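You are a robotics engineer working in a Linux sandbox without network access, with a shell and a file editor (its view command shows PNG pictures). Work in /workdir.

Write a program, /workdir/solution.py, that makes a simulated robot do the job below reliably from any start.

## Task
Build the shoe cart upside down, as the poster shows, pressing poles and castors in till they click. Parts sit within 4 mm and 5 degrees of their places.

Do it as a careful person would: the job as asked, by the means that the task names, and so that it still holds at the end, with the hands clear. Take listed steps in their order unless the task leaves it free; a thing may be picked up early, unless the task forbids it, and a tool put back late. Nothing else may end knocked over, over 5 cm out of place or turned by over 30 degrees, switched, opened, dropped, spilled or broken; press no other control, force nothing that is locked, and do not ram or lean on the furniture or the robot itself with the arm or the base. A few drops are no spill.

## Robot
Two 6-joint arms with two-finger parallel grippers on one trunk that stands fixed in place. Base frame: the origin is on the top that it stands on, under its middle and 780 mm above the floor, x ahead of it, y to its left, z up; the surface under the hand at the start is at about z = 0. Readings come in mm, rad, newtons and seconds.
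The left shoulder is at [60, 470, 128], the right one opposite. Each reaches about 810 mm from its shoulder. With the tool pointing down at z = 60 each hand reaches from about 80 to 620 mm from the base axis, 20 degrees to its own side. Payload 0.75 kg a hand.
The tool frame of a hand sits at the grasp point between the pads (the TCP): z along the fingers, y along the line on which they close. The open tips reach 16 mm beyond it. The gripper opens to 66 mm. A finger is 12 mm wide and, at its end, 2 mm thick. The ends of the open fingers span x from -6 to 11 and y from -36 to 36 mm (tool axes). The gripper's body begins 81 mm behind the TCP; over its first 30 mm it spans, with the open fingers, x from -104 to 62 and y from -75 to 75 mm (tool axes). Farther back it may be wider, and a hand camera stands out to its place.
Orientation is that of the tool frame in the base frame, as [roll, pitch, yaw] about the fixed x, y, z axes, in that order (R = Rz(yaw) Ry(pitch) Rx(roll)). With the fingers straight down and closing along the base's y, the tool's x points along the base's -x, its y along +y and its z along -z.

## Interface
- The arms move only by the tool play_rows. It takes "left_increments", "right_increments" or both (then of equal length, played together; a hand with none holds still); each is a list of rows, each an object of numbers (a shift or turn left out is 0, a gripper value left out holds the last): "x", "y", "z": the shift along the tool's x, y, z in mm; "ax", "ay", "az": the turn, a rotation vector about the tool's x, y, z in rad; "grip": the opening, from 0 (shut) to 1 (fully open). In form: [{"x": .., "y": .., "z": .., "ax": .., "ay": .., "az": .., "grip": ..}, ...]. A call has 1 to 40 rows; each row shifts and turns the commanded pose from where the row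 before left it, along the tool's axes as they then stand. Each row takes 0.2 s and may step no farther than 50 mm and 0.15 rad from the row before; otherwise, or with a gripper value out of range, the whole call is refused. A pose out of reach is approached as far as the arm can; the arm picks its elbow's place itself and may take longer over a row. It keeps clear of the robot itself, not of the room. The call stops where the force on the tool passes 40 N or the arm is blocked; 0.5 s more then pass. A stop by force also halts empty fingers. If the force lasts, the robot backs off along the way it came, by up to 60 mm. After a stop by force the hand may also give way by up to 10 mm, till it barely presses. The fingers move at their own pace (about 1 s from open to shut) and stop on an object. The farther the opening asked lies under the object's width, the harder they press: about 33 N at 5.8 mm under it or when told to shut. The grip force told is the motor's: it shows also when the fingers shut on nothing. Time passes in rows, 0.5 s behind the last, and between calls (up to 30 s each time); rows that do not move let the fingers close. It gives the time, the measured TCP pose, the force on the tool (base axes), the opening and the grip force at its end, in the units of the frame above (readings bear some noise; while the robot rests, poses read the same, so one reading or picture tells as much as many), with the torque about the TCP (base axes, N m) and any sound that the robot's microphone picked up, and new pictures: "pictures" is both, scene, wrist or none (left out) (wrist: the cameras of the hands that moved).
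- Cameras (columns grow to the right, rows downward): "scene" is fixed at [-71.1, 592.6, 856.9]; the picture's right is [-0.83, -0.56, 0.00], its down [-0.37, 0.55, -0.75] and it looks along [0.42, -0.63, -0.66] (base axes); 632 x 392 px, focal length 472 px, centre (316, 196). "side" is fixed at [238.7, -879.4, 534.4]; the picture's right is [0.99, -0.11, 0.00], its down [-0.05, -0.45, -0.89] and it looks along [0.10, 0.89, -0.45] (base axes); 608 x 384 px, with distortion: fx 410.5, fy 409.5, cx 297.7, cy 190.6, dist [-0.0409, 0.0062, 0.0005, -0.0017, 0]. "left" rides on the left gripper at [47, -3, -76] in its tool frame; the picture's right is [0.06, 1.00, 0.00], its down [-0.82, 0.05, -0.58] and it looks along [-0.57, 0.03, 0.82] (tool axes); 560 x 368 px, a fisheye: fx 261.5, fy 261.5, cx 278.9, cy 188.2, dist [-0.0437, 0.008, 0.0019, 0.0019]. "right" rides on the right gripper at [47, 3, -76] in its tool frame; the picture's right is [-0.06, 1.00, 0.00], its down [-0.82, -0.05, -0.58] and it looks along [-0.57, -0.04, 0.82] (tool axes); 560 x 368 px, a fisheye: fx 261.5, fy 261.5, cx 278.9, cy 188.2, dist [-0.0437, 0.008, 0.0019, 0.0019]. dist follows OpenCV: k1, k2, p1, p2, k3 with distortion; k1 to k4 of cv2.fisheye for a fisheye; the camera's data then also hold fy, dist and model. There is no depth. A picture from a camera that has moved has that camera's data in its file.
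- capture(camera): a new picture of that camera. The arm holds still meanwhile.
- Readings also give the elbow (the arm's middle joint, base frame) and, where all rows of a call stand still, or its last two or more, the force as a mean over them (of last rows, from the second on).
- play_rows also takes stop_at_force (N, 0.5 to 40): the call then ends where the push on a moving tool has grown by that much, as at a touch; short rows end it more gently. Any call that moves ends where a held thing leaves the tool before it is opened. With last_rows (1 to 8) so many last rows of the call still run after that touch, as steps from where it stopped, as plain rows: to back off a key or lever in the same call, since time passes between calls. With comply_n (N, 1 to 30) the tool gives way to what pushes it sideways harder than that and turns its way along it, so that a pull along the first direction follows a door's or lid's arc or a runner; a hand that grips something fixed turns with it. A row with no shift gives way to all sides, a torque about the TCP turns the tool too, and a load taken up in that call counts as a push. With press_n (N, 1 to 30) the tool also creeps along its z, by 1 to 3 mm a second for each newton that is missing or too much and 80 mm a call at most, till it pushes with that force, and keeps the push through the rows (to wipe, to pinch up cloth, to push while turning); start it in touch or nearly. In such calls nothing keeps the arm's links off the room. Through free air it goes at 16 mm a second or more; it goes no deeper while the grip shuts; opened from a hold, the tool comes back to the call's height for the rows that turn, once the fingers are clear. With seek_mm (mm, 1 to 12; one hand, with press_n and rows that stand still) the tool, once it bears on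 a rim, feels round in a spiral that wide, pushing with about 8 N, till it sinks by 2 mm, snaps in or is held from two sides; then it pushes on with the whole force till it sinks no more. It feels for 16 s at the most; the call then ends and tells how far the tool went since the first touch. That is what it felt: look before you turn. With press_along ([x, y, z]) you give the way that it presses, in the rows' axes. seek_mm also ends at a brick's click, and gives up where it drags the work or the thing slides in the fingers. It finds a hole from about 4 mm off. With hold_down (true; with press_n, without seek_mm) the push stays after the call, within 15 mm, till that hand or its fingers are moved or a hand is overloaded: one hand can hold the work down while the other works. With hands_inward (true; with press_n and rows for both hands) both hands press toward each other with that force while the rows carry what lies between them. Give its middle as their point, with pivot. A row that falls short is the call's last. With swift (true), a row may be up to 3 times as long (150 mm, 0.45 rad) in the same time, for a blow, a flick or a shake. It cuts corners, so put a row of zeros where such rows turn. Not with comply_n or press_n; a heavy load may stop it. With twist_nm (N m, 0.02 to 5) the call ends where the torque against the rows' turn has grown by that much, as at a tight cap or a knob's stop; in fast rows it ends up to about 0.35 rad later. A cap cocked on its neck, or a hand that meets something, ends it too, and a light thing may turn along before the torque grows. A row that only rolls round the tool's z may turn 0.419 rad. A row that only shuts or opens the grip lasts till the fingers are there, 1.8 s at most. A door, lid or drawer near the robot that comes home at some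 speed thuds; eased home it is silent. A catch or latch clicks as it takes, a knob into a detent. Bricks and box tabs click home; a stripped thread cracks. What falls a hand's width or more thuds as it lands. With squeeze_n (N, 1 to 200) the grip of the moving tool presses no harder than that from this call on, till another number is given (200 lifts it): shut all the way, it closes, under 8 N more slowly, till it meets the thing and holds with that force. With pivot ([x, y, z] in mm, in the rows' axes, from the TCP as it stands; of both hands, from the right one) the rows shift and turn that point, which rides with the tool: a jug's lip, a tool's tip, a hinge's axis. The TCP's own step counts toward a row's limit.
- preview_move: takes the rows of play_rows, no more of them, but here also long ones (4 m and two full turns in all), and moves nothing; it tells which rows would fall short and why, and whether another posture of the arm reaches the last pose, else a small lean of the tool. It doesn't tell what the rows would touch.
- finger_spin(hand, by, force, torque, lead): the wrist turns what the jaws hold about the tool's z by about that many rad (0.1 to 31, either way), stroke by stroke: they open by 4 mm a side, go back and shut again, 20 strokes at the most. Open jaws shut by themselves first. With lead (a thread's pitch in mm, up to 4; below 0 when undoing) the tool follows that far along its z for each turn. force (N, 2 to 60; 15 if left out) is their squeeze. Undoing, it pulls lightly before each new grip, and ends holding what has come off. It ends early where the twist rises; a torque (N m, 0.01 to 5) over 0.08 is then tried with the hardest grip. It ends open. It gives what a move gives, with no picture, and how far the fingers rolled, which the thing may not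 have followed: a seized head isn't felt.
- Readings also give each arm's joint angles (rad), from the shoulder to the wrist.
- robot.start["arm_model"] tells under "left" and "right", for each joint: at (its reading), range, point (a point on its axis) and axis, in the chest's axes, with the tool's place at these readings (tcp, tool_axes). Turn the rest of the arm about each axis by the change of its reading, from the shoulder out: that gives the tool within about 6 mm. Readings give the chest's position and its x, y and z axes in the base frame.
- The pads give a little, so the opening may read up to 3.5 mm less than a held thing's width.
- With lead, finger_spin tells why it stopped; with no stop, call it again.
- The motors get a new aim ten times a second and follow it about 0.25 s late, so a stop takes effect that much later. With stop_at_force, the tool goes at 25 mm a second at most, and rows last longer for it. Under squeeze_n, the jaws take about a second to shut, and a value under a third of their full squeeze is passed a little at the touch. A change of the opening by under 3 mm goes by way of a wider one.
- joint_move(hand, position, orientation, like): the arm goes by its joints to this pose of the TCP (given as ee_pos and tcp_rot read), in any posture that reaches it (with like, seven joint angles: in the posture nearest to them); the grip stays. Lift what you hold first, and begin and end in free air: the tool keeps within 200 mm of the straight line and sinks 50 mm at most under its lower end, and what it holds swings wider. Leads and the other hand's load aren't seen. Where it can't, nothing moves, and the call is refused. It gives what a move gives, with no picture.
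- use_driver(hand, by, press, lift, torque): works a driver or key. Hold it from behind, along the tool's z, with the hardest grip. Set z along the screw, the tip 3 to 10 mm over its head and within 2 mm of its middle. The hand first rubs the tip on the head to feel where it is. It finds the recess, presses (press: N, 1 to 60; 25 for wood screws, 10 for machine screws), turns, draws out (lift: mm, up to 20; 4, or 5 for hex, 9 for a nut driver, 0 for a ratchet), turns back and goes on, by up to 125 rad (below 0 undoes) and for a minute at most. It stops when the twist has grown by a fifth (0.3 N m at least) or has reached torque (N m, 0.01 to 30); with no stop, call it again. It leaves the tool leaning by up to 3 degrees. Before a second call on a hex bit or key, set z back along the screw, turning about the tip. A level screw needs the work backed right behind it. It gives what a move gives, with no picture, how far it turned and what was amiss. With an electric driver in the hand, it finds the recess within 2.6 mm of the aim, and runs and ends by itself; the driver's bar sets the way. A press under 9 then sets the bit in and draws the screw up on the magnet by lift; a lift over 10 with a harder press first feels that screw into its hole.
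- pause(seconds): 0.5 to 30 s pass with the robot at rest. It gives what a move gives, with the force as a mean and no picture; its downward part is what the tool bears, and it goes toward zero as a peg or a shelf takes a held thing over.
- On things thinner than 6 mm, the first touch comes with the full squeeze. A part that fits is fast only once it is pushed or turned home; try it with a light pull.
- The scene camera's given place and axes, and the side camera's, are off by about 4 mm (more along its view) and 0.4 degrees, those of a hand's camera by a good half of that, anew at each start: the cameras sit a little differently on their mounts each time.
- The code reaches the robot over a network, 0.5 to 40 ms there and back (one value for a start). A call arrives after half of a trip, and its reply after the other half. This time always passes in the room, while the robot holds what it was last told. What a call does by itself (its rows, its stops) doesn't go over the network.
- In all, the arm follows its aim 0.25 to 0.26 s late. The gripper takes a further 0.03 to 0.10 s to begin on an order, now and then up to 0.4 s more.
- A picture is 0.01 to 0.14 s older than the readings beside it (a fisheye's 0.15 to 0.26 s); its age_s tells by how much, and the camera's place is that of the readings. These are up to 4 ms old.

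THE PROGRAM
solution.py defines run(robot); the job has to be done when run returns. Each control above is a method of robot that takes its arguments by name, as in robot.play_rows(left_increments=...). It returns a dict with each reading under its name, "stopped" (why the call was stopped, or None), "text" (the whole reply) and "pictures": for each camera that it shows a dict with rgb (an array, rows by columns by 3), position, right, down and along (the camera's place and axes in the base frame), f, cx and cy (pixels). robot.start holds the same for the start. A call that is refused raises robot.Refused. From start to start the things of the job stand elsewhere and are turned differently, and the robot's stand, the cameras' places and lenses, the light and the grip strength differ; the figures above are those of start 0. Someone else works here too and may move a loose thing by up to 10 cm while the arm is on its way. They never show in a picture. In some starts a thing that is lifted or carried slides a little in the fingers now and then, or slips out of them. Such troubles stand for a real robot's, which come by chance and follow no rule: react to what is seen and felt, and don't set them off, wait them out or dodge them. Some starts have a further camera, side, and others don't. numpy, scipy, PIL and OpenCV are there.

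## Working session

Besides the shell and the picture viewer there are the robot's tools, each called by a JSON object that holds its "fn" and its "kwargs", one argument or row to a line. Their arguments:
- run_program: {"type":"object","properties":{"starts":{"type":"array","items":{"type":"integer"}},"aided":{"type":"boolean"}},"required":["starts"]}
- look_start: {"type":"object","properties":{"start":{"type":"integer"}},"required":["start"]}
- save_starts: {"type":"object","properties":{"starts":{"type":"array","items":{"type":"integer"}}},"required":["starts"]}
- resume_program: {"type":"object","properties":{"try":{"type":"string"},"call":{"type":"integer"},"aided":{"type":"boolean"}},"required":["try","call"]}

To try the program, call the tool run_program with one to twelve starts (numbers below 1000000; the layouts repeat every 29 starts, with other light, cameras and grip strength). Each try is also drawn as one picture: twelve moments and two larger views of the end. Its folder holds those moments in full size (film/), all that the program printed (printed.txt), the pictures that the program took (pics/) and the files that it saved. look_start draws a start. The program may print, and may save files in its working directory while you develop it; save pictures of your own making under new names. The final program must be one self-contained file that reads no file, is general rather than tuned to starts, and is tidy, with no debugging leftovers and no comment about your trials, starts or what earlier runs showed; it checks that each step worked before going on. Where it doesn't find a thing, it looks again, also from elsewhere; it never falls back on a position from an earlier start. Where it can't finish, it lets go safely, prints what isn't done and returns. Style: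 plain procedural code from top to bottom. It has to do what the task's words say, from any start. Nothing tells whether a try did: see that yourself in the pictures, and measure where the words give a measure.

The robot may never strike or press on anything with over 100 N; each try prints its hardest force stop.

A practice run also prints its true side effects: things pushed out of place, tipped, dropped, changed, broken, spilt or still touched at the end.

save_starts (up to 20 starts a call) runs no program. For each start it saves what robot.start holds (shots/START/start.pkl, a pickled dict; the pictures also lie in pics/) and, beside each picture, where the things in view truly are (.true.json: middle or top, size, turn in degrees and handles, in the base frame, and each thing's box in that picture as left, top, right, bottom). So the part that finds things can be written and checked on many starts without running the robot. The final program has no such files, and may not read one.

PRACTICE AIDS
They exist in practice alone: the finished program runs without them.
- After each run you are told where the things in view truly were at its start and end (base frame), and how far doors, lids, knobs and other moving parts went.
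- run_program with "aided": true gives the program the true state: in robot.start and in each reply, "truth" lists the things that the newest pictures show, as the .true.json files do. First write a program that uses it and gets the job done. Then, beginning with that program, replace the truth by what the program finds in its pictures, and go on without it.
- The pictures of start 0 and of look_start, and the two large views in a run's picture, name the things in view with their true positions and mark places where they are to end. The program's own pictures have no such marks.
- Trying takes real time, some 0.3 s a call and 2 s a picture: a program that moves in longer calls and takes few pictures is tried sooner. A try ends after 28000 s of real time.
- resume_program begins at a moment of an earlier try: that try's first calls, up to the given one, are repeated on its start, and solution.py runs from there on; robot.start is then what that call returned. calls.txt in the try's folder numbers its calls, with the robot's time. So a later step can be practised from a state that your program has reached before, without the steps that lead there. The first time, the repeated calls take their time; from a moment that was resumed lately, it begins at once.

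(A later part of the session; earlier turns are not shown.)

View /workdir/runs/037_start70/film.png

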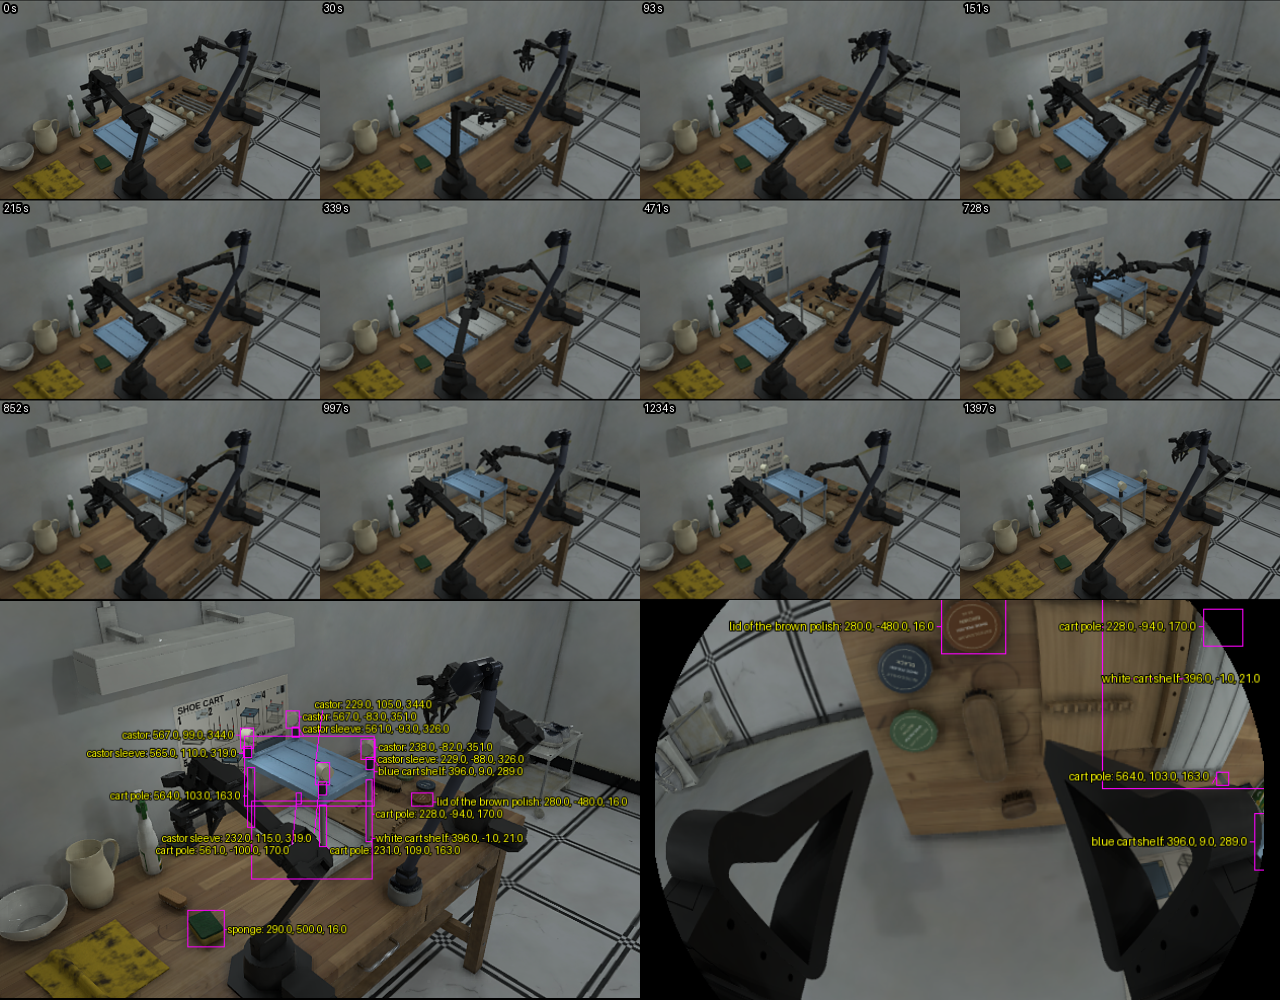

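```bash
cd /workdir && sed -n 205,300p runs/037_start69/out.txt | grep -v "TEXT" | cut -c1-230
```

```text
[476 1378s]    shut left 20.9
[476 1378s]   < grasp left 20.9
[479 1385s]   < look_in_hand v117 0.73 [-1.3  0.  -3.   0.7 -3.5  0.1] gap 20.9
[479 1385s]  < pick gap 20.9
[479 1385s]  > insert sleeve left 0 w22 [-12.   0.  23.] z[ 1.  -0.  -0.3]
[479 1385s]   RESIDUAL right 7.88
[481 1406s]   TAKE_UP right [-0.4 -2.6  7.8  0.1 -2.  -0.4] [0.86, 0.6, 0.58, -0.04, 0.9, 2.05]
[487 1416s]   < sight v119 off [ 6.8 -1.8 22.8] tilt [-1.   1.3] local [-3.6  4.3  3.9] doubt 0.55 sc [0.75, 0.44]
[489 1425s]   < poise off [0.4 0.2 7.5] tilt [ 0.1 -0.3]
[492 1430s]   < sight v121 off [-1.3  0.4 11.2] tilt [ 0.1 -0.5] local [-1.8  4.3  0.2] doubt 0.09 sc [0.74, 0.5]
[493 1434s]   < poise off [-0.  -0.2  8.3] tilt [ 0.1 -0. ]
[500 1451s]   < press height 3.95 [0.6 2.3] F [-3.1 -0.2 -2.2] 12.6/2 11.0/1 10.7/2 6.8/0 4.4/2 4.0/3 3.4/-2
[502 1455s]   rss 333
[504 1459s]   < is_seen v122 True 0.89
[504 1459s]  < insert white [386.4  13.6  -0. ] 1.11
[504 1459s] CHECKPOINT state_504.pkl
[504 1459s] < fit_next None
[504 1459s] > fit_next sleeve [1, 2, 3]
[504 1459s]  > pick sleeve@[ 189. -244.   13.] tilt 90 right w22 [-10.   0.  17.] z[1. 0. 0.] cost 0.0 wider 0.0
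[510 1478s]   locate v123 0.56 0.55 [-1.  -0.7 57.2 -0.   0.8  0.3]
[514 1486s]   locate v124 0.61 0.6 [-1.2 -1.1 41.4 -0.2 -0.2  0.4]
[515 1489s]   STOPPED stopped in row 6 (right hand): the force on the tool passed its limit at 49 N (the readings are from after the stop); the commanded pose is now the measured one
[515 1489s]   TAKE_UP right [ -0.5   5.5   4.4   0.2 -12.9   0.9] [1.01, -0.09, 2.36, 0.04, 0.9, 1.08]
[516 1490s]  ! pick the right arm stopped: stopped in row 6 (right hand): the force on the tool passed its limit at 49 N (the readings are from after the stop); the commanded pose is now the measured one
[516 1490s] ! fit_next the right arm stopped: stopped in row 6 (right hand): the force on the tool passed its limit at 49 N (the readings are from after the stop); the commanded pose is now the measured one
trying again: the right arm stopped: stopped in row 6 (right hand): the force on the tool passed its limit at 49 N (the readings are from after the stop); the commanded pose is now the measured one
[517 1493s] > fit_next sleeve [1, 2, 3]
[517 1493s]  > pick sleeve@[ 191. -245.   15.] tilt 90 right w22 [-9.  0. 24.] z[1.  0.  0.3] cost 0.2 wider 0.0
[521 1501s]   locate v125 0.65 0.64 [ 1.8 -0.4 62.5  0.3 -3.4 -0.7]
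[525 1511s]   locate v126 0.64 0.62 [ 0.3 -0.4 35.8 -0.2 -1.6  0.5]
[526 1514s]   STOPPED stopped in row 6 (right hand): the force on the tool passed its limit at 55 N (the readings are from after the stop); the commanded pose is now the measured one
[526 1514s]   TAKE_UP right [  1.6   2.7   4.6   0.4 -10.4   2.9] [0.91, -0.04, 2.32, 0.23, 1.01, 0.87]
[527 1515s]  ! pick the right arm stopped: stopped in row 6 (right hand): the force on the tool passed its limit at 55 N (the readings are from after the stop); the commanded pose is now the measured one
[527 1515s] ! fit_next the right arm stopped: stopped in row 6 (right hand): the force on the tool passed its limit at 55 N (the readings are from after the stop); the commanded pose is now the measured one
trying again: the right arm stopped: stopped in row 6 (right hand): the force on the tool passed its limit at 55 N (the readings are from after the stop); the commanded pose is now the measured one
[528 1518s] > fit_next sleeve [1, 2, 3]
[528 1519s]  > pick sleeve@[ 190. -245.   19.] tilt 85 right w22 [-10.   0.  17.] z[1. 0. 0.] cost 0.0 wider 0.0
[532 1526s]   locate v127 0.63 0.63 [ 3.   0.5 64.   0.2  1.8 -1.5]
[535 1531s]   locate v128 0.63 0.62 [ 1.5  1.7 40.  -0.1  3.4 -0.9]
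[536 1534s]   STOPPED stopped in row 6 (right hand): the force on the tool passed its limit at 56 N (the readings are from after the stop); the commanded pose is now the measured one
[536 1534s]   TAKE_UP right [-3.3  2.3  3.9  4.8 -7.7 -8.8] [1.1, 0.06, 2.18, -0.07, 1.18, 1.2]
[537 1535s]  ! pick the right arm stopped: stopped in row 6 (right hand): the force on the tool passed its limit at 56 N (the readings are from after the stop); the commanded pose is now the measured one
[537 1535s] ! fit_next the right arm stopped: stopped in row 6 (right hand): the force on the tool passed its limit at 56 N (the readings are from after the stop); the commanded pose is now the measured one
trying again: the right arm stopped: stopped in row 6 (right hand): the force on the tool passed its limit at 56 N (the readings are from after the stop); the commanded pose is now the measured one
[538 1537s] > fit_next sleeve [1, 2, 3]
[538 1537s]  > pick sleeve@[ 186. -243.   15.] tilt 91 right w22 [-9.  0. 20.] z[ 0.9  0.  -0.3] cost 0.0 wider 0.0
[542 1543s]   locate v129 0.6 0.6 [-0.2 -2.1 60.1  0.3  1.6  0.4]
[545 1548s]   locate v130 0.61 0.6 [ 1.2  1.3 37.8 -0.2  0.4 -0.5]
[546 1551s]   arrived [ -2.2  13.  -13.6  -3.2  -0.6   0.6]
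[547 1554s]   STOPPED stopped in row 5 (right hand): the force on the tool passed its limit at 40 N (the readings are from after the stop); the commanded pose is now the measured one
[547 1554s]   TAKE_UP right [ 1.5 -3.6 -2.   0.5 -0.8 -2.1] [1.27, -0.12, 2.43, -0.4, 0.8, 1.62]
[548 1555s]  ! pick the right arm stopped: stopped in row 5 (right hand): the force on the tool passed its limit at 40 N (the readings are from after the stop); the commanded pose is now the measured one
[548 1555s] ! fit_next the right arm stopped: stopped in row 5 (right hand): the force on the tool passed its limit at 40 N (the readings are from after the stop); the commanded pose is now the measured one
trying again: the right arm stopped: stopped in row 5 (right hand): the force on the tool passed its limit at 40 N (the readings are from after the stop); the commanded pose is now the measured one
[549 1558s] > fit_next sleeve [1, 2, 3]
[549 1558s]  > pick sleeve@[ 185. -242.   18.] tilt 93 right w22 [-9.  0. 20.] z[ 0.9  0.  -0.3] cost 0.0 wider 0.0
[553 1570s]   locate v131 0.63 0.63 [ 5.3  1.3 62.7 -0.2  4.5  0.2]
[556 1575s]   locate v132 0.62 0.6 [ 0.8  0.2 35.4  0.1  4.   0.3]
[557 1577s]   arrived [ 1.3 -0.3 -0.9  0.1 -0.  -0.3]
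[557 1577s]   closed in [ 1.3 -0.3 -0.9  0.1 -0.  -0.3]
[558 1579s]    shut right 22.1
[558 1579s]   < grasp right 22.1
[561 1586s]   < look_in_hand v133 0.59 [ 2.8  0.5 -1.6  0.7  1.3 -0.3] gap 22.1
[561 1586s]  < pick gap 22.1
[561 1586s]  > insert sleeve right 1 w22 [-10.  -0.  24.] z[ 0.9  0.  -0.3]
[564 1608s]   TAKE_UP left [-0.7  2.7 -3.1 -0.8  3.2  0.2] [0.74, 0.54, 0.75, 0.54, 0.69, 0.53]
[570 1616s]   < sight v135 off [-1.7  3.2 29.7] tilt [-0.1 -0.9] local [ 2.2 -0.8  1. ] doubt 0.49 sc [0.5, 0.55]
[572 1622s]   < poise off [-0.2  0.8  8. ] tilt [-0.3  0. ]
[575 1627s]   < sight v137 off [-0.9  0.9  8.6] tilt [-0.2 -0. ] local [ 2.8 -0.9  0.5] doubt 0.3 sc [0.52, 0.53]
[577 1634s]   < poise off [ 0.8 -0.3  8.9] tilt [-0.2  0.2]
[584 1648s]   < press height 0.45 [-0.8  0.7] F [-4.3 -0.9 -3.1] 14.2/2 12.3/2 11.2/1 10.8/2 7.0/2 0.4/3 0.7/-3
[586 1652s]   rss 333
[588 1654s]   < is_seen v138 True 0.87
[588 1654s]  < insert white [387.2  13.4  -0. ] 1.16
[588 1654s] CHECKPOINT state_588.pkl
[588 1654s] < fit_next None
[588 1654s] > fit_next sleeve [2, 3]
[588 1655s]  > pick sleeve@[ 580. -211.   23.] tilt 0 right w22 [-8.  0. 23.] z[ 0.8  0.  -0.6] cost 0.0 wider 0.0
[593 1669s]   locate v139 0.69 0.68 [ 3.2 -1.  66.2  0.  -1.5  0.2]
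[596 1673s]   locate v140 0.65 0.65 [ 6.5  0.1 37.6 -0.2 -0.1  0.4]
[599 1677s]   locate v141 0.67 0.66 [ 1.4  0.4 31.1 -0.4 -1.2  0.3]
[600 1679s]   arrived [-1.7  0.4 -0.5 -0.3 -0.1 -0.2]
[600 1679s]   closed in [-1.7  0.4 -0.5 -0.3 -0.1 -0.2]
[601 1680s]    shut right 21.2
[601 1680s]   < grasp right 21.2
[604 1686s]   < look_in_hand v142 0.71 [ 0.3  0.6 -2.2  0.2 -4.7 -0.5] gap 21.2
[604 1686s]  < pick gap 21.2
[604 1686s]  > insert sleeve right 2 w22 [-9.  1. 24.] z[ 0.8 -0.  -0.6]
```

```bash
cd /workdir && tail -n 32 runs/037_start70/out.txt | cut -c1-230; echo; for d in runs/037*; do echo $d $(grep -c "HEARD.*click" $d/out.txt); done
```

```text
[812 2388s]       step push 0 gap 34.1 F [-0.7  4.2  5.9]
[813 2392s]       step push 4 gap 34.1 F [0.1 0.1 4.1]
[814 2395s]       step push 8 gap 34.1 F [ 0.2 -0.8  5.3]
[815 2398s]       step push 12 gap 34.1 F [ 0.2 -0.6  9.7]
[816 2402s]   < press height 2.07 [ 2.6 -2. ] F [-0.8 -3.1 -2.2] 10.3/3 3.4/4 2.4/4 2.0/6 2.1/4 2.1/5 2.1/10 2.1/-2
[816 2402s]   NOCLICK 1
[818 2407s]   eased up
[819 2410s]       step push 0 gap 34.1 F [-0.7  4.5  5. ]
[820 2412s]       step push 0 gap 34.1 F [-0.2  3.1  3.2]
[821 2416s]       step push 4 gap 34.1 F [-1.1  3.3  6.8]
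[822 2419s]       step push 4 gap 34.1 F [1.5 0.4 4.3]
[823 2422s]       step push 8 gap 34.1 F [-0.6 -0.7  8.6]
[824 2425s]       step push 12 gap 34.1 F [-0.9  0.8 13.8]
[825 2429s]   < press height 1.64 [ 3.2 -1.1] F [-0.3  1.6  4.3] 5.0/5 4.2/3 1.5/7 1.3/4 1.5/9 1.6/14 1.9/4
[825 2429s]   NOCLICK 2
[827 2433s]   HEARD ['heard: snap']
[827 2433s]   eased up
[828 2437s]       step push 0 gap 34.1 F [-2.2  5.5  4.6]
[829 2440s]       step push 0 gap 34.1 F [-1.7  4.6  7. ]
[830 2443s]       step push 4 gap 34.1 F [-0.5  3.3  6.9]
[831 2446s]       step push 8 gap 34.1 F [0.5 1.2 7.6]
[832 2449s]       step push 12 gap 34.1 F [-0.5  3.7 15.3]
[833 2453s]   < press height 1.67 [ 3.2 -2.2] F [-1.   0.8 -0.5] 2.3/5 2.1/7 1.6/7 1.2/8 1.7/15 1.7/-0
[833 2453s]   NOCLICK 3
[834 2455s]   opened; lunge [0. 0. 0.]
[835 2457s]   rss 293
[835 2457s]  < insert white [400.8  -2.2   3.1] -0.15
[835 2457s] CHECKPOINT state_835.pkl
[835 2457s] < fit_next None
the cart is built
[838 2465s] end
[838 2465s] cpu 105.47

runs/037_start60 0
runs/037_start63 0
runs/037_start66 0
runs/037_start67 0
runs/037_start69 0
runs/037_start70 0
runs/037_start75 0
runs/037_start79 0
runs/037_start80 0
runs/037_start83 0
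runs/037_start91 0
```

```bash
cd /workdir && cat src/82_pick.py
```

```text
# ---------------------------------------------------------------- picking up and handing over

def own_view(hand):
    """A new view whose camera counts as being just where its arm says."""
    return held_still(take(hand)[0])


def registered(view, item):
    """The view with its camera moved so that the thing, where it is known to be, suits the picture."""
    found = search([held_still(view)], item)
    return with_pose(view, item.pose @ inv(found.poses[0]) @ view.pose), found.scores[0]


def tilt_slack(part, hand):
    """How freely a fit to that hand's view may tilt the part. From its end, a sleeve's tilt does not show."""
    ray = unit(middle_of(part) - (tool(hand) @ S.mount[hand])[:3, 3])
    return .1 if part.kind == "sleeve" and abs(place_of(part)[:3, 2] @ ray) > .8 else 1


def in_fingers(part, slack=1, seen_by=None):
    """A held part, which may have slid or turned between the pads."""
    tilt = .07 * tilt_slack(part, seen_by or part.on)
    return thing([part], tool(part.on), slack * np.array([3, .7, 3, .015, tilt, .015]))


def between_pads(pose):
    """The nearest pose in the tool's frame at which a pole lies about flat between the pads."""
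    foot, tip = np.clip(apply(pose, [(0, 0, 0), (0, 0, 308)]), (-999, -3, -999), (999, 3, 999))
    return frame(Rotation.from_rotvec(np.cross(pose[:3, 2], unit(tip - foot))).as_matrix() @ pose[:3, :3], foot)


def find_in_fingers(part, views):
    """Note how the views show a held part; gives the score. It counts as having moved far only
    where that suits clearly better, as a shelf's corner can pass for a pole's end."""
    def merit(found):
        moved_by = norm((found.places[0] - place_of(part))[:3, 3])
        return found.scores[0] - min(moved_by, 14) * (.007 if part.kind == "pole" else .001)

    near, far = (in_fingers(part, slack, views[-1].camera) for slack in (1, 3))
    found = max(fit(views, [near]), search(views, near), key=merit)
    if found.scores[0] < .5:
        found = max(found, search(views, far, seeds=6), key=merit)
    if found.scores[0] < .5 and part.kind == "castor":
        swings = about(place_of(part) @ AXLE, grid(*[[0]] * 5, (-.25, .25)))
        found = max(found, *(search(views, with_pose(near, T @ near.pose)) for T in swings), key=merit)
    pose = inv(tool(part.on)) @ found.places[0]
    part.pose = between_pads(pose) if part.kind == "pole" else pose
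    return found.scores[0]


def check_hold(hand):
    """Make sure that the hand still holds its part; else that is lost, somewhere below."""
    part = S.held[hand]
    if opening(hand) < max(part.grip.width - 5, 3):
        lose(part)
        set_fingers(hand, part.grip.width + SPARE)
        raise Trouble(f"the {part.kind} slipped out of the {hand} hand")


def set_free(part, pose):
    """Note that the part is in no hand any more, and where it is now."""
    S.held = {hand: None if held is part else held for hand, held in S.held.items()}
    part.on, part.pose = "table", pose


def lose(part):
    """Note that the part has to be looked for, beginning where it last was."""
    S.last_seen[part.kind] = middle_of(part)
    set_free(part, place_of(part))
    if part is not S.blue:
        forget(part)


def look_in_hand(part):
    """See how the part sits between the fingers. A castor whose stem turns out to point quite
    another way is laid down, to be looked at anew."""
    hand, view = part.on, own_view(part.on)
    check_hold(hand)
    if find_in_fingers(part, [view]) < .4 and part.kind == "castor":
        turned = max(fits_round(part, place_of(part) @ AXLE, [view]), key=lambda f: f.merit).places[0]
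        if coverage([view], part, turned) > coverage([view], part, place_of(part)) + 1.5:
            part.pose = inv(tool(hand)) @ turned
            rest(OTHER[hand])
            put_down(part)
            raise Trouble("the castor was not turned as it had seemed")


def shut(hand):
    try:
        set_fingers(hand, 0)
    except Trouble:
        glide(hand, backed(tool(hand), 2), 7)
        set_fingers(hand, 0)


def grasp(hand, part, grip):
    """Shut the fingers and make sure that they hold the part as they should."""
    shut(hand)
    if grip.width == STEM and abs(opening(hand) - STEM) > 3.8:  # on the collar, or past the stem's end
        toward_collar = grip.pose[2, :3]
        T = tool(hand) @ at(-4 * toward_collar if opening(hand) > STEM else 4 * toward_collar + [0, 0, 2])
        set_fingers(hand, STEM + SPARE)
        glide(hand, [backed(T, 12), T], 7)
        shut(hand)
    if abs(opening(hand) - grip.width) > 3.8:
        set_fingers(hand, grip.width + SPARE)
        withdraw(hand)
        raise Trouble(f"the {hand} hand did not get hold of the {part.kind}")
    S.held[hand], part.on, part.pose, part.grip = part, hand, inv(grip.pose), grip


def withdraw(hand, length=45):
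    glide(hand, backed(tool(hand), length), 12)


def open_for(hand, T, width, blocks):
    """Open the fingers for a part of that width, less wide where things stand close."""
    q = reach(hand, np.array([T, backed(T, 25)]))
    wide, narrow = (arm_clearance(hand, q, min(width + spare, 66), blocks).min() for spare in (SPARE, SPARE / 2))
    set_fingers(hand, width + (SPARE if wide > min(narrow - 1, 3) else SPARE / 2))


def approach(hand, grip, locate):
    """Bring the open fingers round a part, led by looks that tell its pose as this arm sees it.
    Gives the tool pose that was aimed at."""
    for back in (40, 32, 32):
        goal = locate() @ grip.pose
        off = norm(apply(inv(tool(hand)), [goal[:3, 3]])[0, :2])
        if back < 40 and off < 3.5:
            break
        settle(hand, backed(goal, back), goal[:3, 2], [(0, 0, 0)], 1.5)
    glide(hand, goal, 7)
    return goal


def close_in(hand, goal, width, blocks):
    """Where friction has kept the fingers short of their goal, ask for more. Where they may have
    met one of the blocks instead, ease them off it, so that they can shut."""
    short = (inv(tool(hand)) @ goal)[2, 3]
    if short > 1.8:
        free = clearance(balls_at(finger_shape(round(width)), goal), blocks) > 0
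        glide(hand, backed(goal, -.6 * min(short, 5)) if free else raised(tool(hand), .3), 7)


def pick(part, hand, grip, aim):
    def locate():
        found = search([own_view(hand)], loose(part, part.pose, 6, .06 * tilt_slack(part, hand)))
        if found.scores[0] < next(least_scores):
            lose(part)
            raise Trouble(f"the {part.kind} is not where it was")
        part.pose = found.places[0]
        return part.pose

    least_scores = iter((.42, .34, .34))
    part.misses += 1
    S.failed_picks += 1
    rest(OTHER[hand])
    open_for(hand, part.pose @ aim.pose, aim.width, obstacles(but=part))
    travel(hand, reach(hand, backed(part.pose @ aim.pose, 60)))
    close_in(hand, approach(hand, aim, locate), grip.width, obstacles(but=part))
    part.inspected, part.origin = False, part.pose
    grasp(hand, part, grip)
    glide(hand, raised(tool(hand), 45), 8)
    look_in_hand(part)
    S.failed_picks = 0


def meeting(part, grip):
    """Postures for the giver and, a little short of the part, the taker; or None."""
    giver, taker, n = part.on, OTHER[part.on], 8000
    T = frame(Rotation.random(n, S.random).as_matrix(), S.random.uniform((150, -220, 130), (480, 280, 520), (n, 3)))
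    G = T @ part.pose @ grip.pose
    given, possible = posture(giver, np.array([T, backed(T, 45)]))
    taken, also = posture(taker, np.array([G, backed(G, 65)]))
    some = np.flatnonzero(possible.all(0) & also.all(0) & (sweep(*given) < 200) & (sweep(*taken) < 250))
    costs = 2 * (strain(given).max(0) + strain(taken).max(0)) + sweep(given[0], S.q[giver]) / 900
    costs += T[:, 2, 3] / 250 + np.maximum(300 - T[:, 0, 3], 0) / 100  # what slips should stay on the table
    blocks = obstacles(but=part)
    some = some[(arm_clearance(giver, given[:, some], opening(giver), blocks, part, True).min(0) > 25)
                & (arm_clearance(taker, taken[:, some], 66, blocks, None, True).min(0) > 25)]
    for k in some[costs[some].argsort()][:60]:
        bulk = blocks_of(arm_bodies(giver, given[0, k])[:2] + [(PALM, T[k])])
        if arm_clearance(taker, taken[:, k], grip.width + SPARE, bulk).min() > 10:
            return given[0, k], taken[1, k]
    return None


def hand_over(part, costs):
    """Pass the part to the other hand, by the cheapest grip for which the two can meet."""
    giver, taker, kind = part.on, OTHER[part.on], part.kind
    for i, j in np.c_[np.unravel_index(costs.argsort(None)[:12], costs.shape)]:
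        grip = Record(**{**vars(GRIPS[kind][i]), "pose": ALIKE[kind][j] @ GRIPS[kind][i].pose})
        postures = costs[i, j] < np.inf and meeting(part, grip)
        if postures:
            break
    else:
        raise Trouble(f"no way to hand the {kind} over")

    def locate():
        view, item = take(taker)[0], loose(part, place_of(part), 7, .06 * tilt_slack(part, taker))
        found = fit([registered(view, item)[0]], [loose(part, place_of(part), .2, .002)])
        if found.scores[0] < .35:
            raise Trouble(f"the {taker} hand does not see the {kind}")
        return view.pose @ inv(found.cameras[0]) @ found.places[0]

    rest(taker)
    set_fingers(taker, grip.width + SPARE)
    travel(giver, postures[0])
    look_in_hand(part)
    travel(taker, postures[1])
    width = part.grip.width
    close_in(taker, approach(taker, grip, locate), grip.width, [])
    grasp(taker, part, grip)
    S.held[giver] = None
    relax(giver)
    set_fingers(giver, width + SPARE)
    withdraw(giver)
    look_in_hand(part)


def put_down(part):
    """Set a held small part on a free place of the table, clear of the cart and the shelf's way.
    A pole may also go back to where it was taken from."""
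    hand, kind, n = part.on, part.kind, 40000
    way = S.random.integers(len(RESTING[kind]), size=n)
    lean = S.random.random(n) ** 2 * (8 if kind == "pole" else 80) * DEG
    poses = (at(S.random.uniform((110, -380, 0), (560, 400, 0), (n, 3))) @ rz(S.random.uniform(0, 7, n)) @ rx(lean)
             @ rz(S.random.uniform(0, 7, n)) @ np.array(RESTING[kind])[way] @ S.random.choice(ALIKE[kind], n))
    balls = balls_at(SHAPES[kind], poses)
    poses = raised(poses, 2 - (balls[..., 2] - balls[..., 3]).min(1))
    returns = len(SPINS) * (kind == "pole")
    poses[:returns], lean[:returns] = raised(part.origin, 2) @ SPINS[:returns], 0
    T = poses @ inv(part.pose)
    q, possible = posture(hand, np.array([T, raised(T, 70), backed(T, 45)]))
    some = np.flatnonzero(possible.all(0) & (T[:, 2, 2] < -.3) & (sweep(q, q[0]).max(0) < 300))
    blocks = obstacles(hand) + (built_cart() if kind in DRUMS else [])
    needed = [moved(S.white.pose, block((-205, 205), (-140, 600 if S.blue.on == "table" else 140), (0, 99)))]
    needed += S.clutter + [block((-999, 50), (-999, 999), (0, 99))]
    free = clearance(balls_at(SHAPES[kind], poses[some]), blocks[1:] + needed, 60)
    free[some < returns] = 60
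    costs = 8 * lean[some] + way[some] + strain(q[0, some]) + (60 - free) / 12 + HOPELESS * (free < 20)
    some, costs = some[costs.argsort()[:1500]], np.sort(costs)[:1500]
    costs += tightness(arm_clearance(hand, q[:, some], opening(hand) + SPARE, blocks).min(0) - 3)
    if costs.min(initial=HOPELESS) >= HOPELESS:
        raise Trouble(f"no place to lay the {kind} down")
    best = some[costs.argmin()]
    travel(hand, q[1, best])
    glide(hand, T[best], 8)
    set_fingers(hand, part.grip.width + SPARE)
    lose(part)
    withdraw(hand)
```

```bash
cd /workdir && sed -n 508,550p runs/037_start69/calls.txt | cut -c1-200; ls runs/037_start69/pics | awk -F_ '{print $1}' | sort -u | wc -l; ls runs/037_start69/pics | tail -3; cat t50.py
```

```text
508 889.7 s play_rows
509 890.7 s pause
510 890.7 s capture
511 892.7 s play_rows
512 894.9 s play_rows
513 895.9 s pause
514 895.9 s capture
515 898.0 s play_rows
516 898.7 s joint_move
517 900.2 s pause
518 902.1 s play_rows
519 903.2 s play_rows
520 904.3 s pause
521 904.3 s capture
522 906.5 s play_rows
523 908.6 s play_rows
524 909.6 s pause
525 909.7 s capture
526 911.7 s play_rows
527 912.5 s joint_move
528 914.0 s pause
529 915.9 s play_rows
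530 917.2 s play_rows
531 918.2 s pause
532 918.2 s capture
533 920.5 s play_rows
534 921.5 s pause
535 921.5 s capture
536 923.5 s play_rows
537 924.3 s joint_move
538 925.8 s pause
539 927.2 s play_rows
540 928.6 s play_rows
541 929.6 s pause
542 929.6 s capture
543 931.7 s play_rows
544 932.7 s pause
545 932.7 s capture
546 934.5 s play_rows
547 936.5 s play_rows
548 937.2 s joint_move
549 938.7 s pause
550 940.1 s play_rows
205
955_right.png
956_left.json
956_left.png
import sys,pickle,numpy as np,cv2
run=sys.argv[1];ims=[]
for n in sys.argv[2:]:
    d=pickle.load(open(f'runs/{run}/views/{int(n):03d}.pkl','rb'));im=np.ascontiguousarray(d['lens']['rgb'][:368,:560]).copy()
    cv2.putText(im,f"{n} {d['camera']} c{d['call']}",(5,18),0,.6,(255,255,0),2);ims.append(im)
while len(ims)%3: ims.append(0*ims[0])
cv2.imwrite('v/a.png',np.vstack([np.hstack(ims[i:i+3]) for i in range(0,len(ims),3)])[...,::-1])
```

```bash
cd /workdir && python t50.py 037_start69 123 124 126 128 130 132 && cat src/50_motion.py
```

```text
# ---------------------------------------------------------------- moving the arms

ASTRAY = 12  # an arm that ends farther from its goal is not just held back by friction
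PATIENCE = 3000  # s; about twice as long as the job takes


def read_joints(hand):
    return np.delete(np.array(S.reply[hand + "_joint angles"], float), 2)


def opening(hand):
    return S.reply[hand + "_finger_gap"]


def check_time():
    if S.reply["time_s"] > PATIENCE:
        raise Stuck("it takes too long")


def call(control, **arguments):
    """Use a control of the robot, and keep track of the joints within their backlash."""
    try:
        reply = getattr(S.robot, control)(**arguments)
    except S.robot.Refused as refusal:
        raise Trouble(f"{control} was refused: {refusal}")
    S.reply = {**S.reply, **reply}
    heard = " ".join(line for line in reply["text"].splitlines() if line.startswith("heard"))
    S.clicks += heard.count("snap") + heard.count("click") - heard.count("pop")
    for hand in OTHER:
        q = read_joints(hand)
        S.q[hand] = np.clip(S.q[hand], q - BACKLASH, q + BACKLASH)
    return reply


def take_up(hand):
    """Command the joints to where they are, so that the commanded posture is known."""
    q = read_joints(hand)
    S.command[hand], S.trim[hand] = q + lead(hand, q, 0), np.zeros(6)
    T = read_pose(hand, S.command[hand])
    call("joint_move", hand=hand, position=T[:3, 3].tolist(),
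         orientation=Rotation.from_matrix(T[:3, :3]).as_euler("xyz").tolist(),
         like=np.insert(S.command[hand], 2, 0).tolist())


def play(hand, rows):
    """Play rows. After a stop the commanded posture is not known, so it is set anew."""
    for first in range(0, len(rows), 40):
        reply = call("play_rows", **{hand + "_increments": rows[first:first + 40]})
        if reply["stopped"]:
            take_up(hand)
            raise Trouble(f"the {hand} arm stopped: {reply['stopped']}")


def drive(hand, commands, pace):
    """Lead the command through the given postures, by about pace mm a row."""
    way = [S.command[hand]]
    for q in commands:
        probe = read_pose(hand, np.linspace(way[-1], q, 9))
        moves = 8 * untwist(inv(probe[:-1]) @ probe[1:])
        count = max(norm(moves[:, :3], axis=1).max() / pace, np.abs(q - way[-1]).max() / .16,
                    norm(moves[:, 3:], axis=1).max() / min(.13, pace / 200))
        way += list(np.linspace(way[-1], q, int(count) + 2)[1:])
    poses = read_pose(hand, np.array(way))
    play(hand, [dict(zip(("x", "y", "z", "ax", "ay", "az"), row))
                for row in untwist(inv(poses[:-1]) @ poses[1:]).tolist()])
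    S.command[hand] = way[-1]


def follow(hand, path, pace):
    """Take the joints through the postures, leading them by what weight and friction take."""
    way = np.vstack([S.q[hand], path])
    signs = np.clip(np.diff(way, axis=0) / .002, -1, 1)
    drive(hand, [q + lead(hand, q, sign) + S.trim[hand] for q, sign in zip(path, signs)], pace)
    last_run = np.zeros(6)
    for q in way:
        last_run = np.where(np.abs(way[-1] - q) > .012, np.sign(way[-1] - q), last_run)
    turned = (last_run != 0) & (last_run * (way[-1] - way[0]) < .012)
    S.q[hand] = np.where(turned, read_joints(hand) - last_run * BACKLASH, S.q[hand])


def within_limits(q):
    """Whether the joints can go there at a pinch."""
    return np.all((q > LOW - .09) & (q < HIGH + .07))


def reach(hand, T):
    q = posture(hand, T)[0]
    if not within_limits(q):
        raise Trouble(f"out of the {hand} arm's reach")
    return q


def travel(hand, goal):
    """Go to a posture, round all that is in the way. Where the arm ends off it, the robot has not
    taken the rows as they were given, so the command is set anew."""
    for again in (False, True):
        if sweep(S.q[hand], goal) < (ASTRAY if again else 8):
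            return
        if again:
            take_up(hand)
        path = route(hand, goal, S.margin) or route(hand, goal, S.margin / 2)
        if not path:
            raise Trouble(f"no way for the {hand} arm")
        S.trim[hand] = np.zeros(6)
        follow(hand, path, 30 if S.held[hand] else 42)


def straight_way(start, poses, pace):
    """Poses about pace apart on the straight ways from the start through the given ones."""
    way = [start]
    for T in np.reshape(poses, (-1, 4, 4)):
        count = int(norm(untwist(inv(way[-1]) @ T) * [1, 1, 1, 150, 150, 150]) / pace) + 1
        way += list(between(way[-1], T, np.arange(1, count + 1) / count))
    return np.array(way[1:])


def glide(hand, poses, pace):
    """Go straight to a tool pose, or through several."""
    way = reach(hand, straight_way(tool(hand), poses, pace))
    if np.abs(np.diff(np.vstack([S.q[hand], way]), axis=0)).max() > 1:
        raise Trouble(f"the {hand} wrist cannot turn that way")
    follow(hand, way, 1.5 * pace)


def settle(hand, T, onward, points, tolerance, pace=15):
    """Bring points that ride on the tool just to where they are with the tool at T. As the joints
    stick, all take a short run in the way in which they are to go on. Gives these ways."""
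    q, beyond = reach(hand, np.array([T, at(4 * onward) @ T]))
    way, across = np.where(beyond > q, 1, -1), np.eye(3) - .7 * np.outer(onward, onward)
    runs = ((2 * q - beyond - way * 1.5 / JOINT_SCALE, -way), (q, way))
    for k in range(4):
        back, there = (goal + lead(hand, q, sign) + S.trim[hand] for goal, sign in runs)
        drive(hand, [back] * 2 + [there] * 4, pace)
        S.q[hand] = read_joints(hand) - way * BACKLASH
        misses = (apply(tool(hand), points) - apply(T, points)) @ across
        if norm(misses, axis=1).max() < tolerance * (1 + k / 4):
            break
        S.trim[hand] = np.clip(S.trim[hand] + .85 * (q - S.q[hand]), -.03, .03)
    return way


def relax(hand):
    """Command the arm to where it is, so that it neither pushes nor pulls."""
    drive(hand, [S.q[hand] + lead(hand, S.q[hand], 0) + S.trim[hand]], 8)


def set_fingers(hand, gap):
    play(hand, [{"grip": float(np.clip(gap / 66, 0, 1))}])


def rest(hand):
    travel(hand, REST)
    if not S.held[hand] and opening(hand) < 60:
        set_fingers(hand, 66)
```

View /workdir/v/a.png

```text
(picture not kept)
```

```bash
cd /workdir && cat src/95_job.py src/78_survey.py
```

```text
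# ---------------------------------------------------------------- the job

def begin(robot):
    S.robot, S.reply = robot, robot.start
    S.fixed_cameras = [camera for camera in ("scene", "side") if camera in robot.start["pictures"]]
    S.random, S.clicks, S.failed_picks, S.margin = np.random.default_rng(0), 0, 0, 30
    S.clutter_height = 85  # till the parts are found, they may stand anywhere
    S.parts, S.white_tint, S.command, S.trim, S.mount = [], {}, {}, {}, {}
    S.lenses, S.last_seen = robot.start["pictures"], {}
    S.q = {hand: read_joints(hand) for hand in OTHER}
    S.errors = {hand: 0 * ERROR_SPREAD for hand in OTHER}
    S.held = {hand: None for hand in OTHER}
    for hand in OTHER:
        read = frame(Rotation.from_euler("xyz", S.reply[hand + "_tcp_rot"]).as_matrix(),
                     S.reply[hand + "_ee_pos"])
        S.mount[hand] = inv(read) @ camera_pose(S.reply["pictures"][hand])
        measure_mount(hand)
    for hand in OTHER:
        take_up(hand)
    S.white, S.blue = (new_part(kind, shift(z=-500)) for kind in ("white shelf", "blue shelf"))
    view = make_view("scene", robot.start["pictures"]["scene"])
    guess_white(view)
    note_room([view], 0, 20)


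def recover():
    """After a trouble, note what has slipped out of the hands, and lift them clear."""
    call("pause", seconds=1)
    for hand in OTHER:
        try:
            if S.held[hand]:
                check_hold(hand)
        except Trouble as trouble:
            print(trouble)


def persist(attempts, step, *arguments):
    """Try a step till it works."""
    for _ in range(attempts):
        try:
            return step(*arguments)
        except Trouble as trouble:
            print("trying again:", trouble)
            recover()
    raise Stuck(f"{step.__name__} did not work in {attempts} attempts")


def find_parts(kind):
    """Make sure that the parts of a kind that are still to be fitted are known well enough to pick."""
    for _ in range(3):
        if kind in S.last_seen or not of_kind(kind, "table"):
            survey([kind], S.last_seen.pop(kind, None))
        for part in [p for p in of_kind(kind, "table") if kind == "castor" and not p.inspected]:
            found = inspect(part)
            if found:
                part.pose, part.inspected = found.places[0], True
            if not (found and is_free(part)):
                lose(part)
        if kind not in S.last_seen and of_kind(kind, "table"):
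            return
    if not of_kind(kind, "table"):
        raise Stuck(f"no {kind} is found")


def empty_hands():
    for part in list(filter(None, S.held.values())):
        set_shelf_down() if part is S.blue else put_down(part)


def make_room(kind):
    """Lay parts elsewhere that the cart would put out of reach, even if it creeps a little."""
    cart = built_cart() + [moved(shift(x=10), one) for one in built_cart()]

    def ease(part, more_blocks=()):
        return min(picking_ways(hand, part, more_blocks).costs.min() for hand in OTHER)

    for _ in range(4):
        empty_hands()
        find_parts(kind)
        awkward = [p for p in of_kind(kind) if ease(p, cart) > 5 and ease(p, cart) > ease(p) + 2.5]
        if not awkward:
            return
        pick(*best_pick(awkward, [{hand: np.zeros(len(GRIPS[kind])) for hand in OTHER}] * len(awkward)))
    empty_hands()


def open_corners(kind):
    """The far corners come first, as parts at the near ones would be in the way."""
    return [corner for corner in range(4) if corner not in [p.corner for p in of_kind(kind, "cart")]]


def fit_next(kind):
    """Fit a part of that kind at the first of the corners that are still open. One that keeps
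    failing is handed over for a new grip, and at last laid down to be picked up anew."""
    if S.last_seen.pop("white shelf", None) is not None:
        find_again(S.white)
    held, corners = S.held["left"] or S.held["right"], open_corners(kind)
    onwards = [finishing_costs(kind, corner) for corner in corners]
    if held:
        held.misses += 1
        if held.misses % 5 and held.kind == kind:
            look_in_hand(held)
            return deliver(held, corners[0], onwards[0], held.misses % 5 == 3)
    empty_hands()
    find_parts(kind)
    part, *way = best_pick(of_kind(kind, "table"), onwards)
    pick(part, *way)
    deliver(part, corners[0], onwards[0], False)


def missing():
    """The kinds of part that are not all on the cart yet, in the poster's order."""
    return [kind for kind in SEAT if (S.blue.on != "cart" if kind == "blue shelf" else open_corners(kind))]


def build_on():
    check_time()
    kind = missing()[0]
    fit_blue_shelf() if kind == "blue shelf" else fit_next(kind)


def get_bearings():
    S.errors = {hand: 0 * ERROR_SPREAD for hand in OTHER}
    find_shelves()
    calibrate()


def prepare():
    persist(5, get_bearings)
    for _ in range(2):
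        kinds = [kind for kind in ("pole", "castor", "sleeve") if len(of_kind(kind)) < 4]
        if kinds:
            persist(3, survey, kinds)
    S.clutter_height = 45


def run(robot):
    begin(robot)
    try:
        prepare()
        persist(3, uncover_white)
        for kind in DRUMS:
            persist(5, make_room, kind)
        for _ in range(20):
            if missing():
                persist(9, build_on)
    except Stuck as reason:
        print("giving up:", reason)
    for step, *arguments in ([empty_hands], [rest, "left"], [rest, "right"]):
        try:
            persist(2, step, *arguments)
        except Stuck as reason:
            print(reason)
    print("not fitted yet: " + ", ".join(missing()) if missing() else "the cart is built")
# ---------------------------------------------------------------- searching the table

# Where the hands look for parts: beside the shelves first, then over the rest of the table.
FIRST_LOOKS = [(190, -100), (400, -100), (610, -100), (610, -310), (400, -310), (190, -310)]
MORE_LOOKS = [(330, -250), (500, -200), (550, -500), (330, -500), (610, 110), (400, 110), (170, 110),
              (200, 310), (400, 310), (600, 300)]
TOP_DECK = 288  # the height of the fitted blue shelf's deck


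def of_kind(kind, on=None):
    return [part for part in S.parts if part.kind == kind and on in (None, part.on)]


def forget(part):
    S.parts = [p for p in S.parts if p is not part]


def best_views(views, point):
    """Up to three views that show what is round the point well."""
    def quality(view):
        local = apply(inv(view.pose), point + grid(*[(-18, 18)] * 3))
        return sample(open_area(view), project(view.lens, local)).mean() ** 2 / norm(local.mean(0))

    return sorted((v for v in views if quality(v) > .001), key=quality, reverse=True)[:3]


def close_look(point, eyes=()):
    """A view from near by, with whichever hand is free and gets there."""
    hands = sorted(OTHER, key=lambda hand: norm(SHOULDER[hand][:3, 3] - point))
    views = (look_at(hand, point, 150, (40, 90), eyes) for hand in hands if not S.held[hand])
    return next((view for view in views if view), None)


def known_blocks(but=None):
    bodies = [body(p) for p in S.parts if p.kind != "rack" and p is not but]
    return blocks_of(FIXTURES + bodies) + S.furniture[:1]


def inspect(part):
    """Look at a small part from several sides till its pose is sure. Gives the fit, or None."""
    point, views, found = (part.pose @ DRUMS[part.kind][1])[:3, 3], [], None
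    for _ in range(4):
        view = close_look(point, [v.pose[:3, 3] for v in views])
        views += [view] if view else []
        if len(views) >= 2 or (views and not view):
            near = [T[:3, 3] for T in spots(part.kind, views, 3, known_blocks(part), TOP_DECK * (point[2] > 200))
                    if 8 < norm(T[:3, 3] - point) < 50]
            found = max((recognise(part, p, views) for p in [point] + near[:1]), key=lambda f: f.merit)
            if found.merit < .45 or (found.merit > .65 and found.lead > .04) or not view:
                break
    return found if found and found.merit > .55 else None


def is_free(part):
    """Whether the part's middle lies outside all other things that are known."""
    return clearance(np.r_[middle_of(part), 0][None], known_blocks(part)) > 4


def has_neighbour(part):
    return any(norm(middle_of(p) - middle_of(part)) < 60 for p in of_kind(part.kind))


def is_double(part, views):
    """Whether all the views show a known part of the same kind just where they show this one."""
    twins, points = [body(p) for p in of_kind(part.kind)], balls_at(*body(part))[:, :3]
    return all(hidden(twins, view.pose[:3, 3], 2 * points - view.pose[:3, 3]).mean() > .5
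               for view in best_views(views, middle_of(part)))


def add_found(kind, views, ruled_out):
    """Note the parts of a kind that the views show and that are not known yet. Places that turn
    out to be empty are ruled out."""
    part, finds = Record(kind=kind, on="table", pose=np.eye(4)), []
    for floor in (0, TOP_DECK) if S.blue.on == "cart" else (0,):
        for spot in spots(kind, views, 7 - len(of_kind(kind)), known_blocks() + S.furniture + ruled_out, floor):
            near = best_views(views, spot[:3, 3])
            if near:
                found = find_pole(part, spot, views) if kind == "pole" else recognise(part, spot[:3, 3], near)
                finds.append((spot, found))
    for spot, found in sorted(finds, key=lambda find: -find[1].merit):
        part.pose = found.places[0]
        least = .65 if kind == "pole" else .6 if spot[2, 3] > TOP_DECK else .42
        if len(of_kind(kind)) < 4 and found.merit > least and is_free(part) and not is_double(part, views):
            doubtful = kind != "pole" and (found.merit < .7 or len(found.views) < 2 or has_neighbour(part))
            found = inspect(part) if doubtful else found
            part.pose = found.places[0] if found else part.pose
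            if found and is_free(part):
                new_part(kind, part.pose).inspected = doubtful
            else:
                ruled_out.append(moved(spot, rod(15, (-40, 40))))


def add_rack(views):
    poles = np.array([p.pose @ shift(z=154) for p in of_kind("pole", "table")])
    x, y, _ = np.median(poles[:, :3, 2], 0)
    rack = new_part("rack", at(np.r_[np.median(poles[:, :2, 3], 0), 28]) @ rz(np.arctan2(y, x)))
    found = search(views, thing([rack], rack.pose, (4, 3, .5, .001, .001, .01)))
    if found.scores[0] > .25:
        rack.pose = found.places[0]


def survey(kinds, near=None):
    """Search till four parts of each kind are known, beginning near the given point."""
    looks, views = [np.array([x, y, 15.]) for x, y in FIRST_LOOKS + MORE_LOOKS], []
    ruled_out = {kind: [] for kind in kinds}
    if near is not None:
        looks.sort(key=lambda point: norm(point[:2] - near[:2]))
        looks.insert(0, np.r_[near[:2], 15])
    if S.blue.on == "cart":
        looks[1:1] = apply(S.white.pose, grid((100, -100), (-65, 65), [TOP_DECK + 10]))
    for k, point in enumerate(looks):
        check_time()
        hand = "left" if point[1] > 60 else "right"
        if not S.held[OTHER[hand]]:
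            rest(OTHER[hand])
        distance, lowest = (250, 50) if point[2] < TOP_DECK else (170, 35)
        view = look_at(hand, point, distance, (lowest, 90), show=point + .4 * distance * grid(*[(-1, 0, 1)] * 2, [0]))
        views += [view] if view else []
        if view and (near is not None or k + 1 >= len(FIRST_LOOKS)):
            for kind in [kind for kind in kinds if len(of_kind(kind)) < 4]:
                add_found(kind, views, ruled_out[kind])
                for one in views:
                    one.fields.clear()
                if len(of_kind("pole", "table")) == 4 and not of_kind("rack"):
                    add_rack(views)
            if all(len(of_kind(kind)) == 4 for kind in kinds):
                break
```

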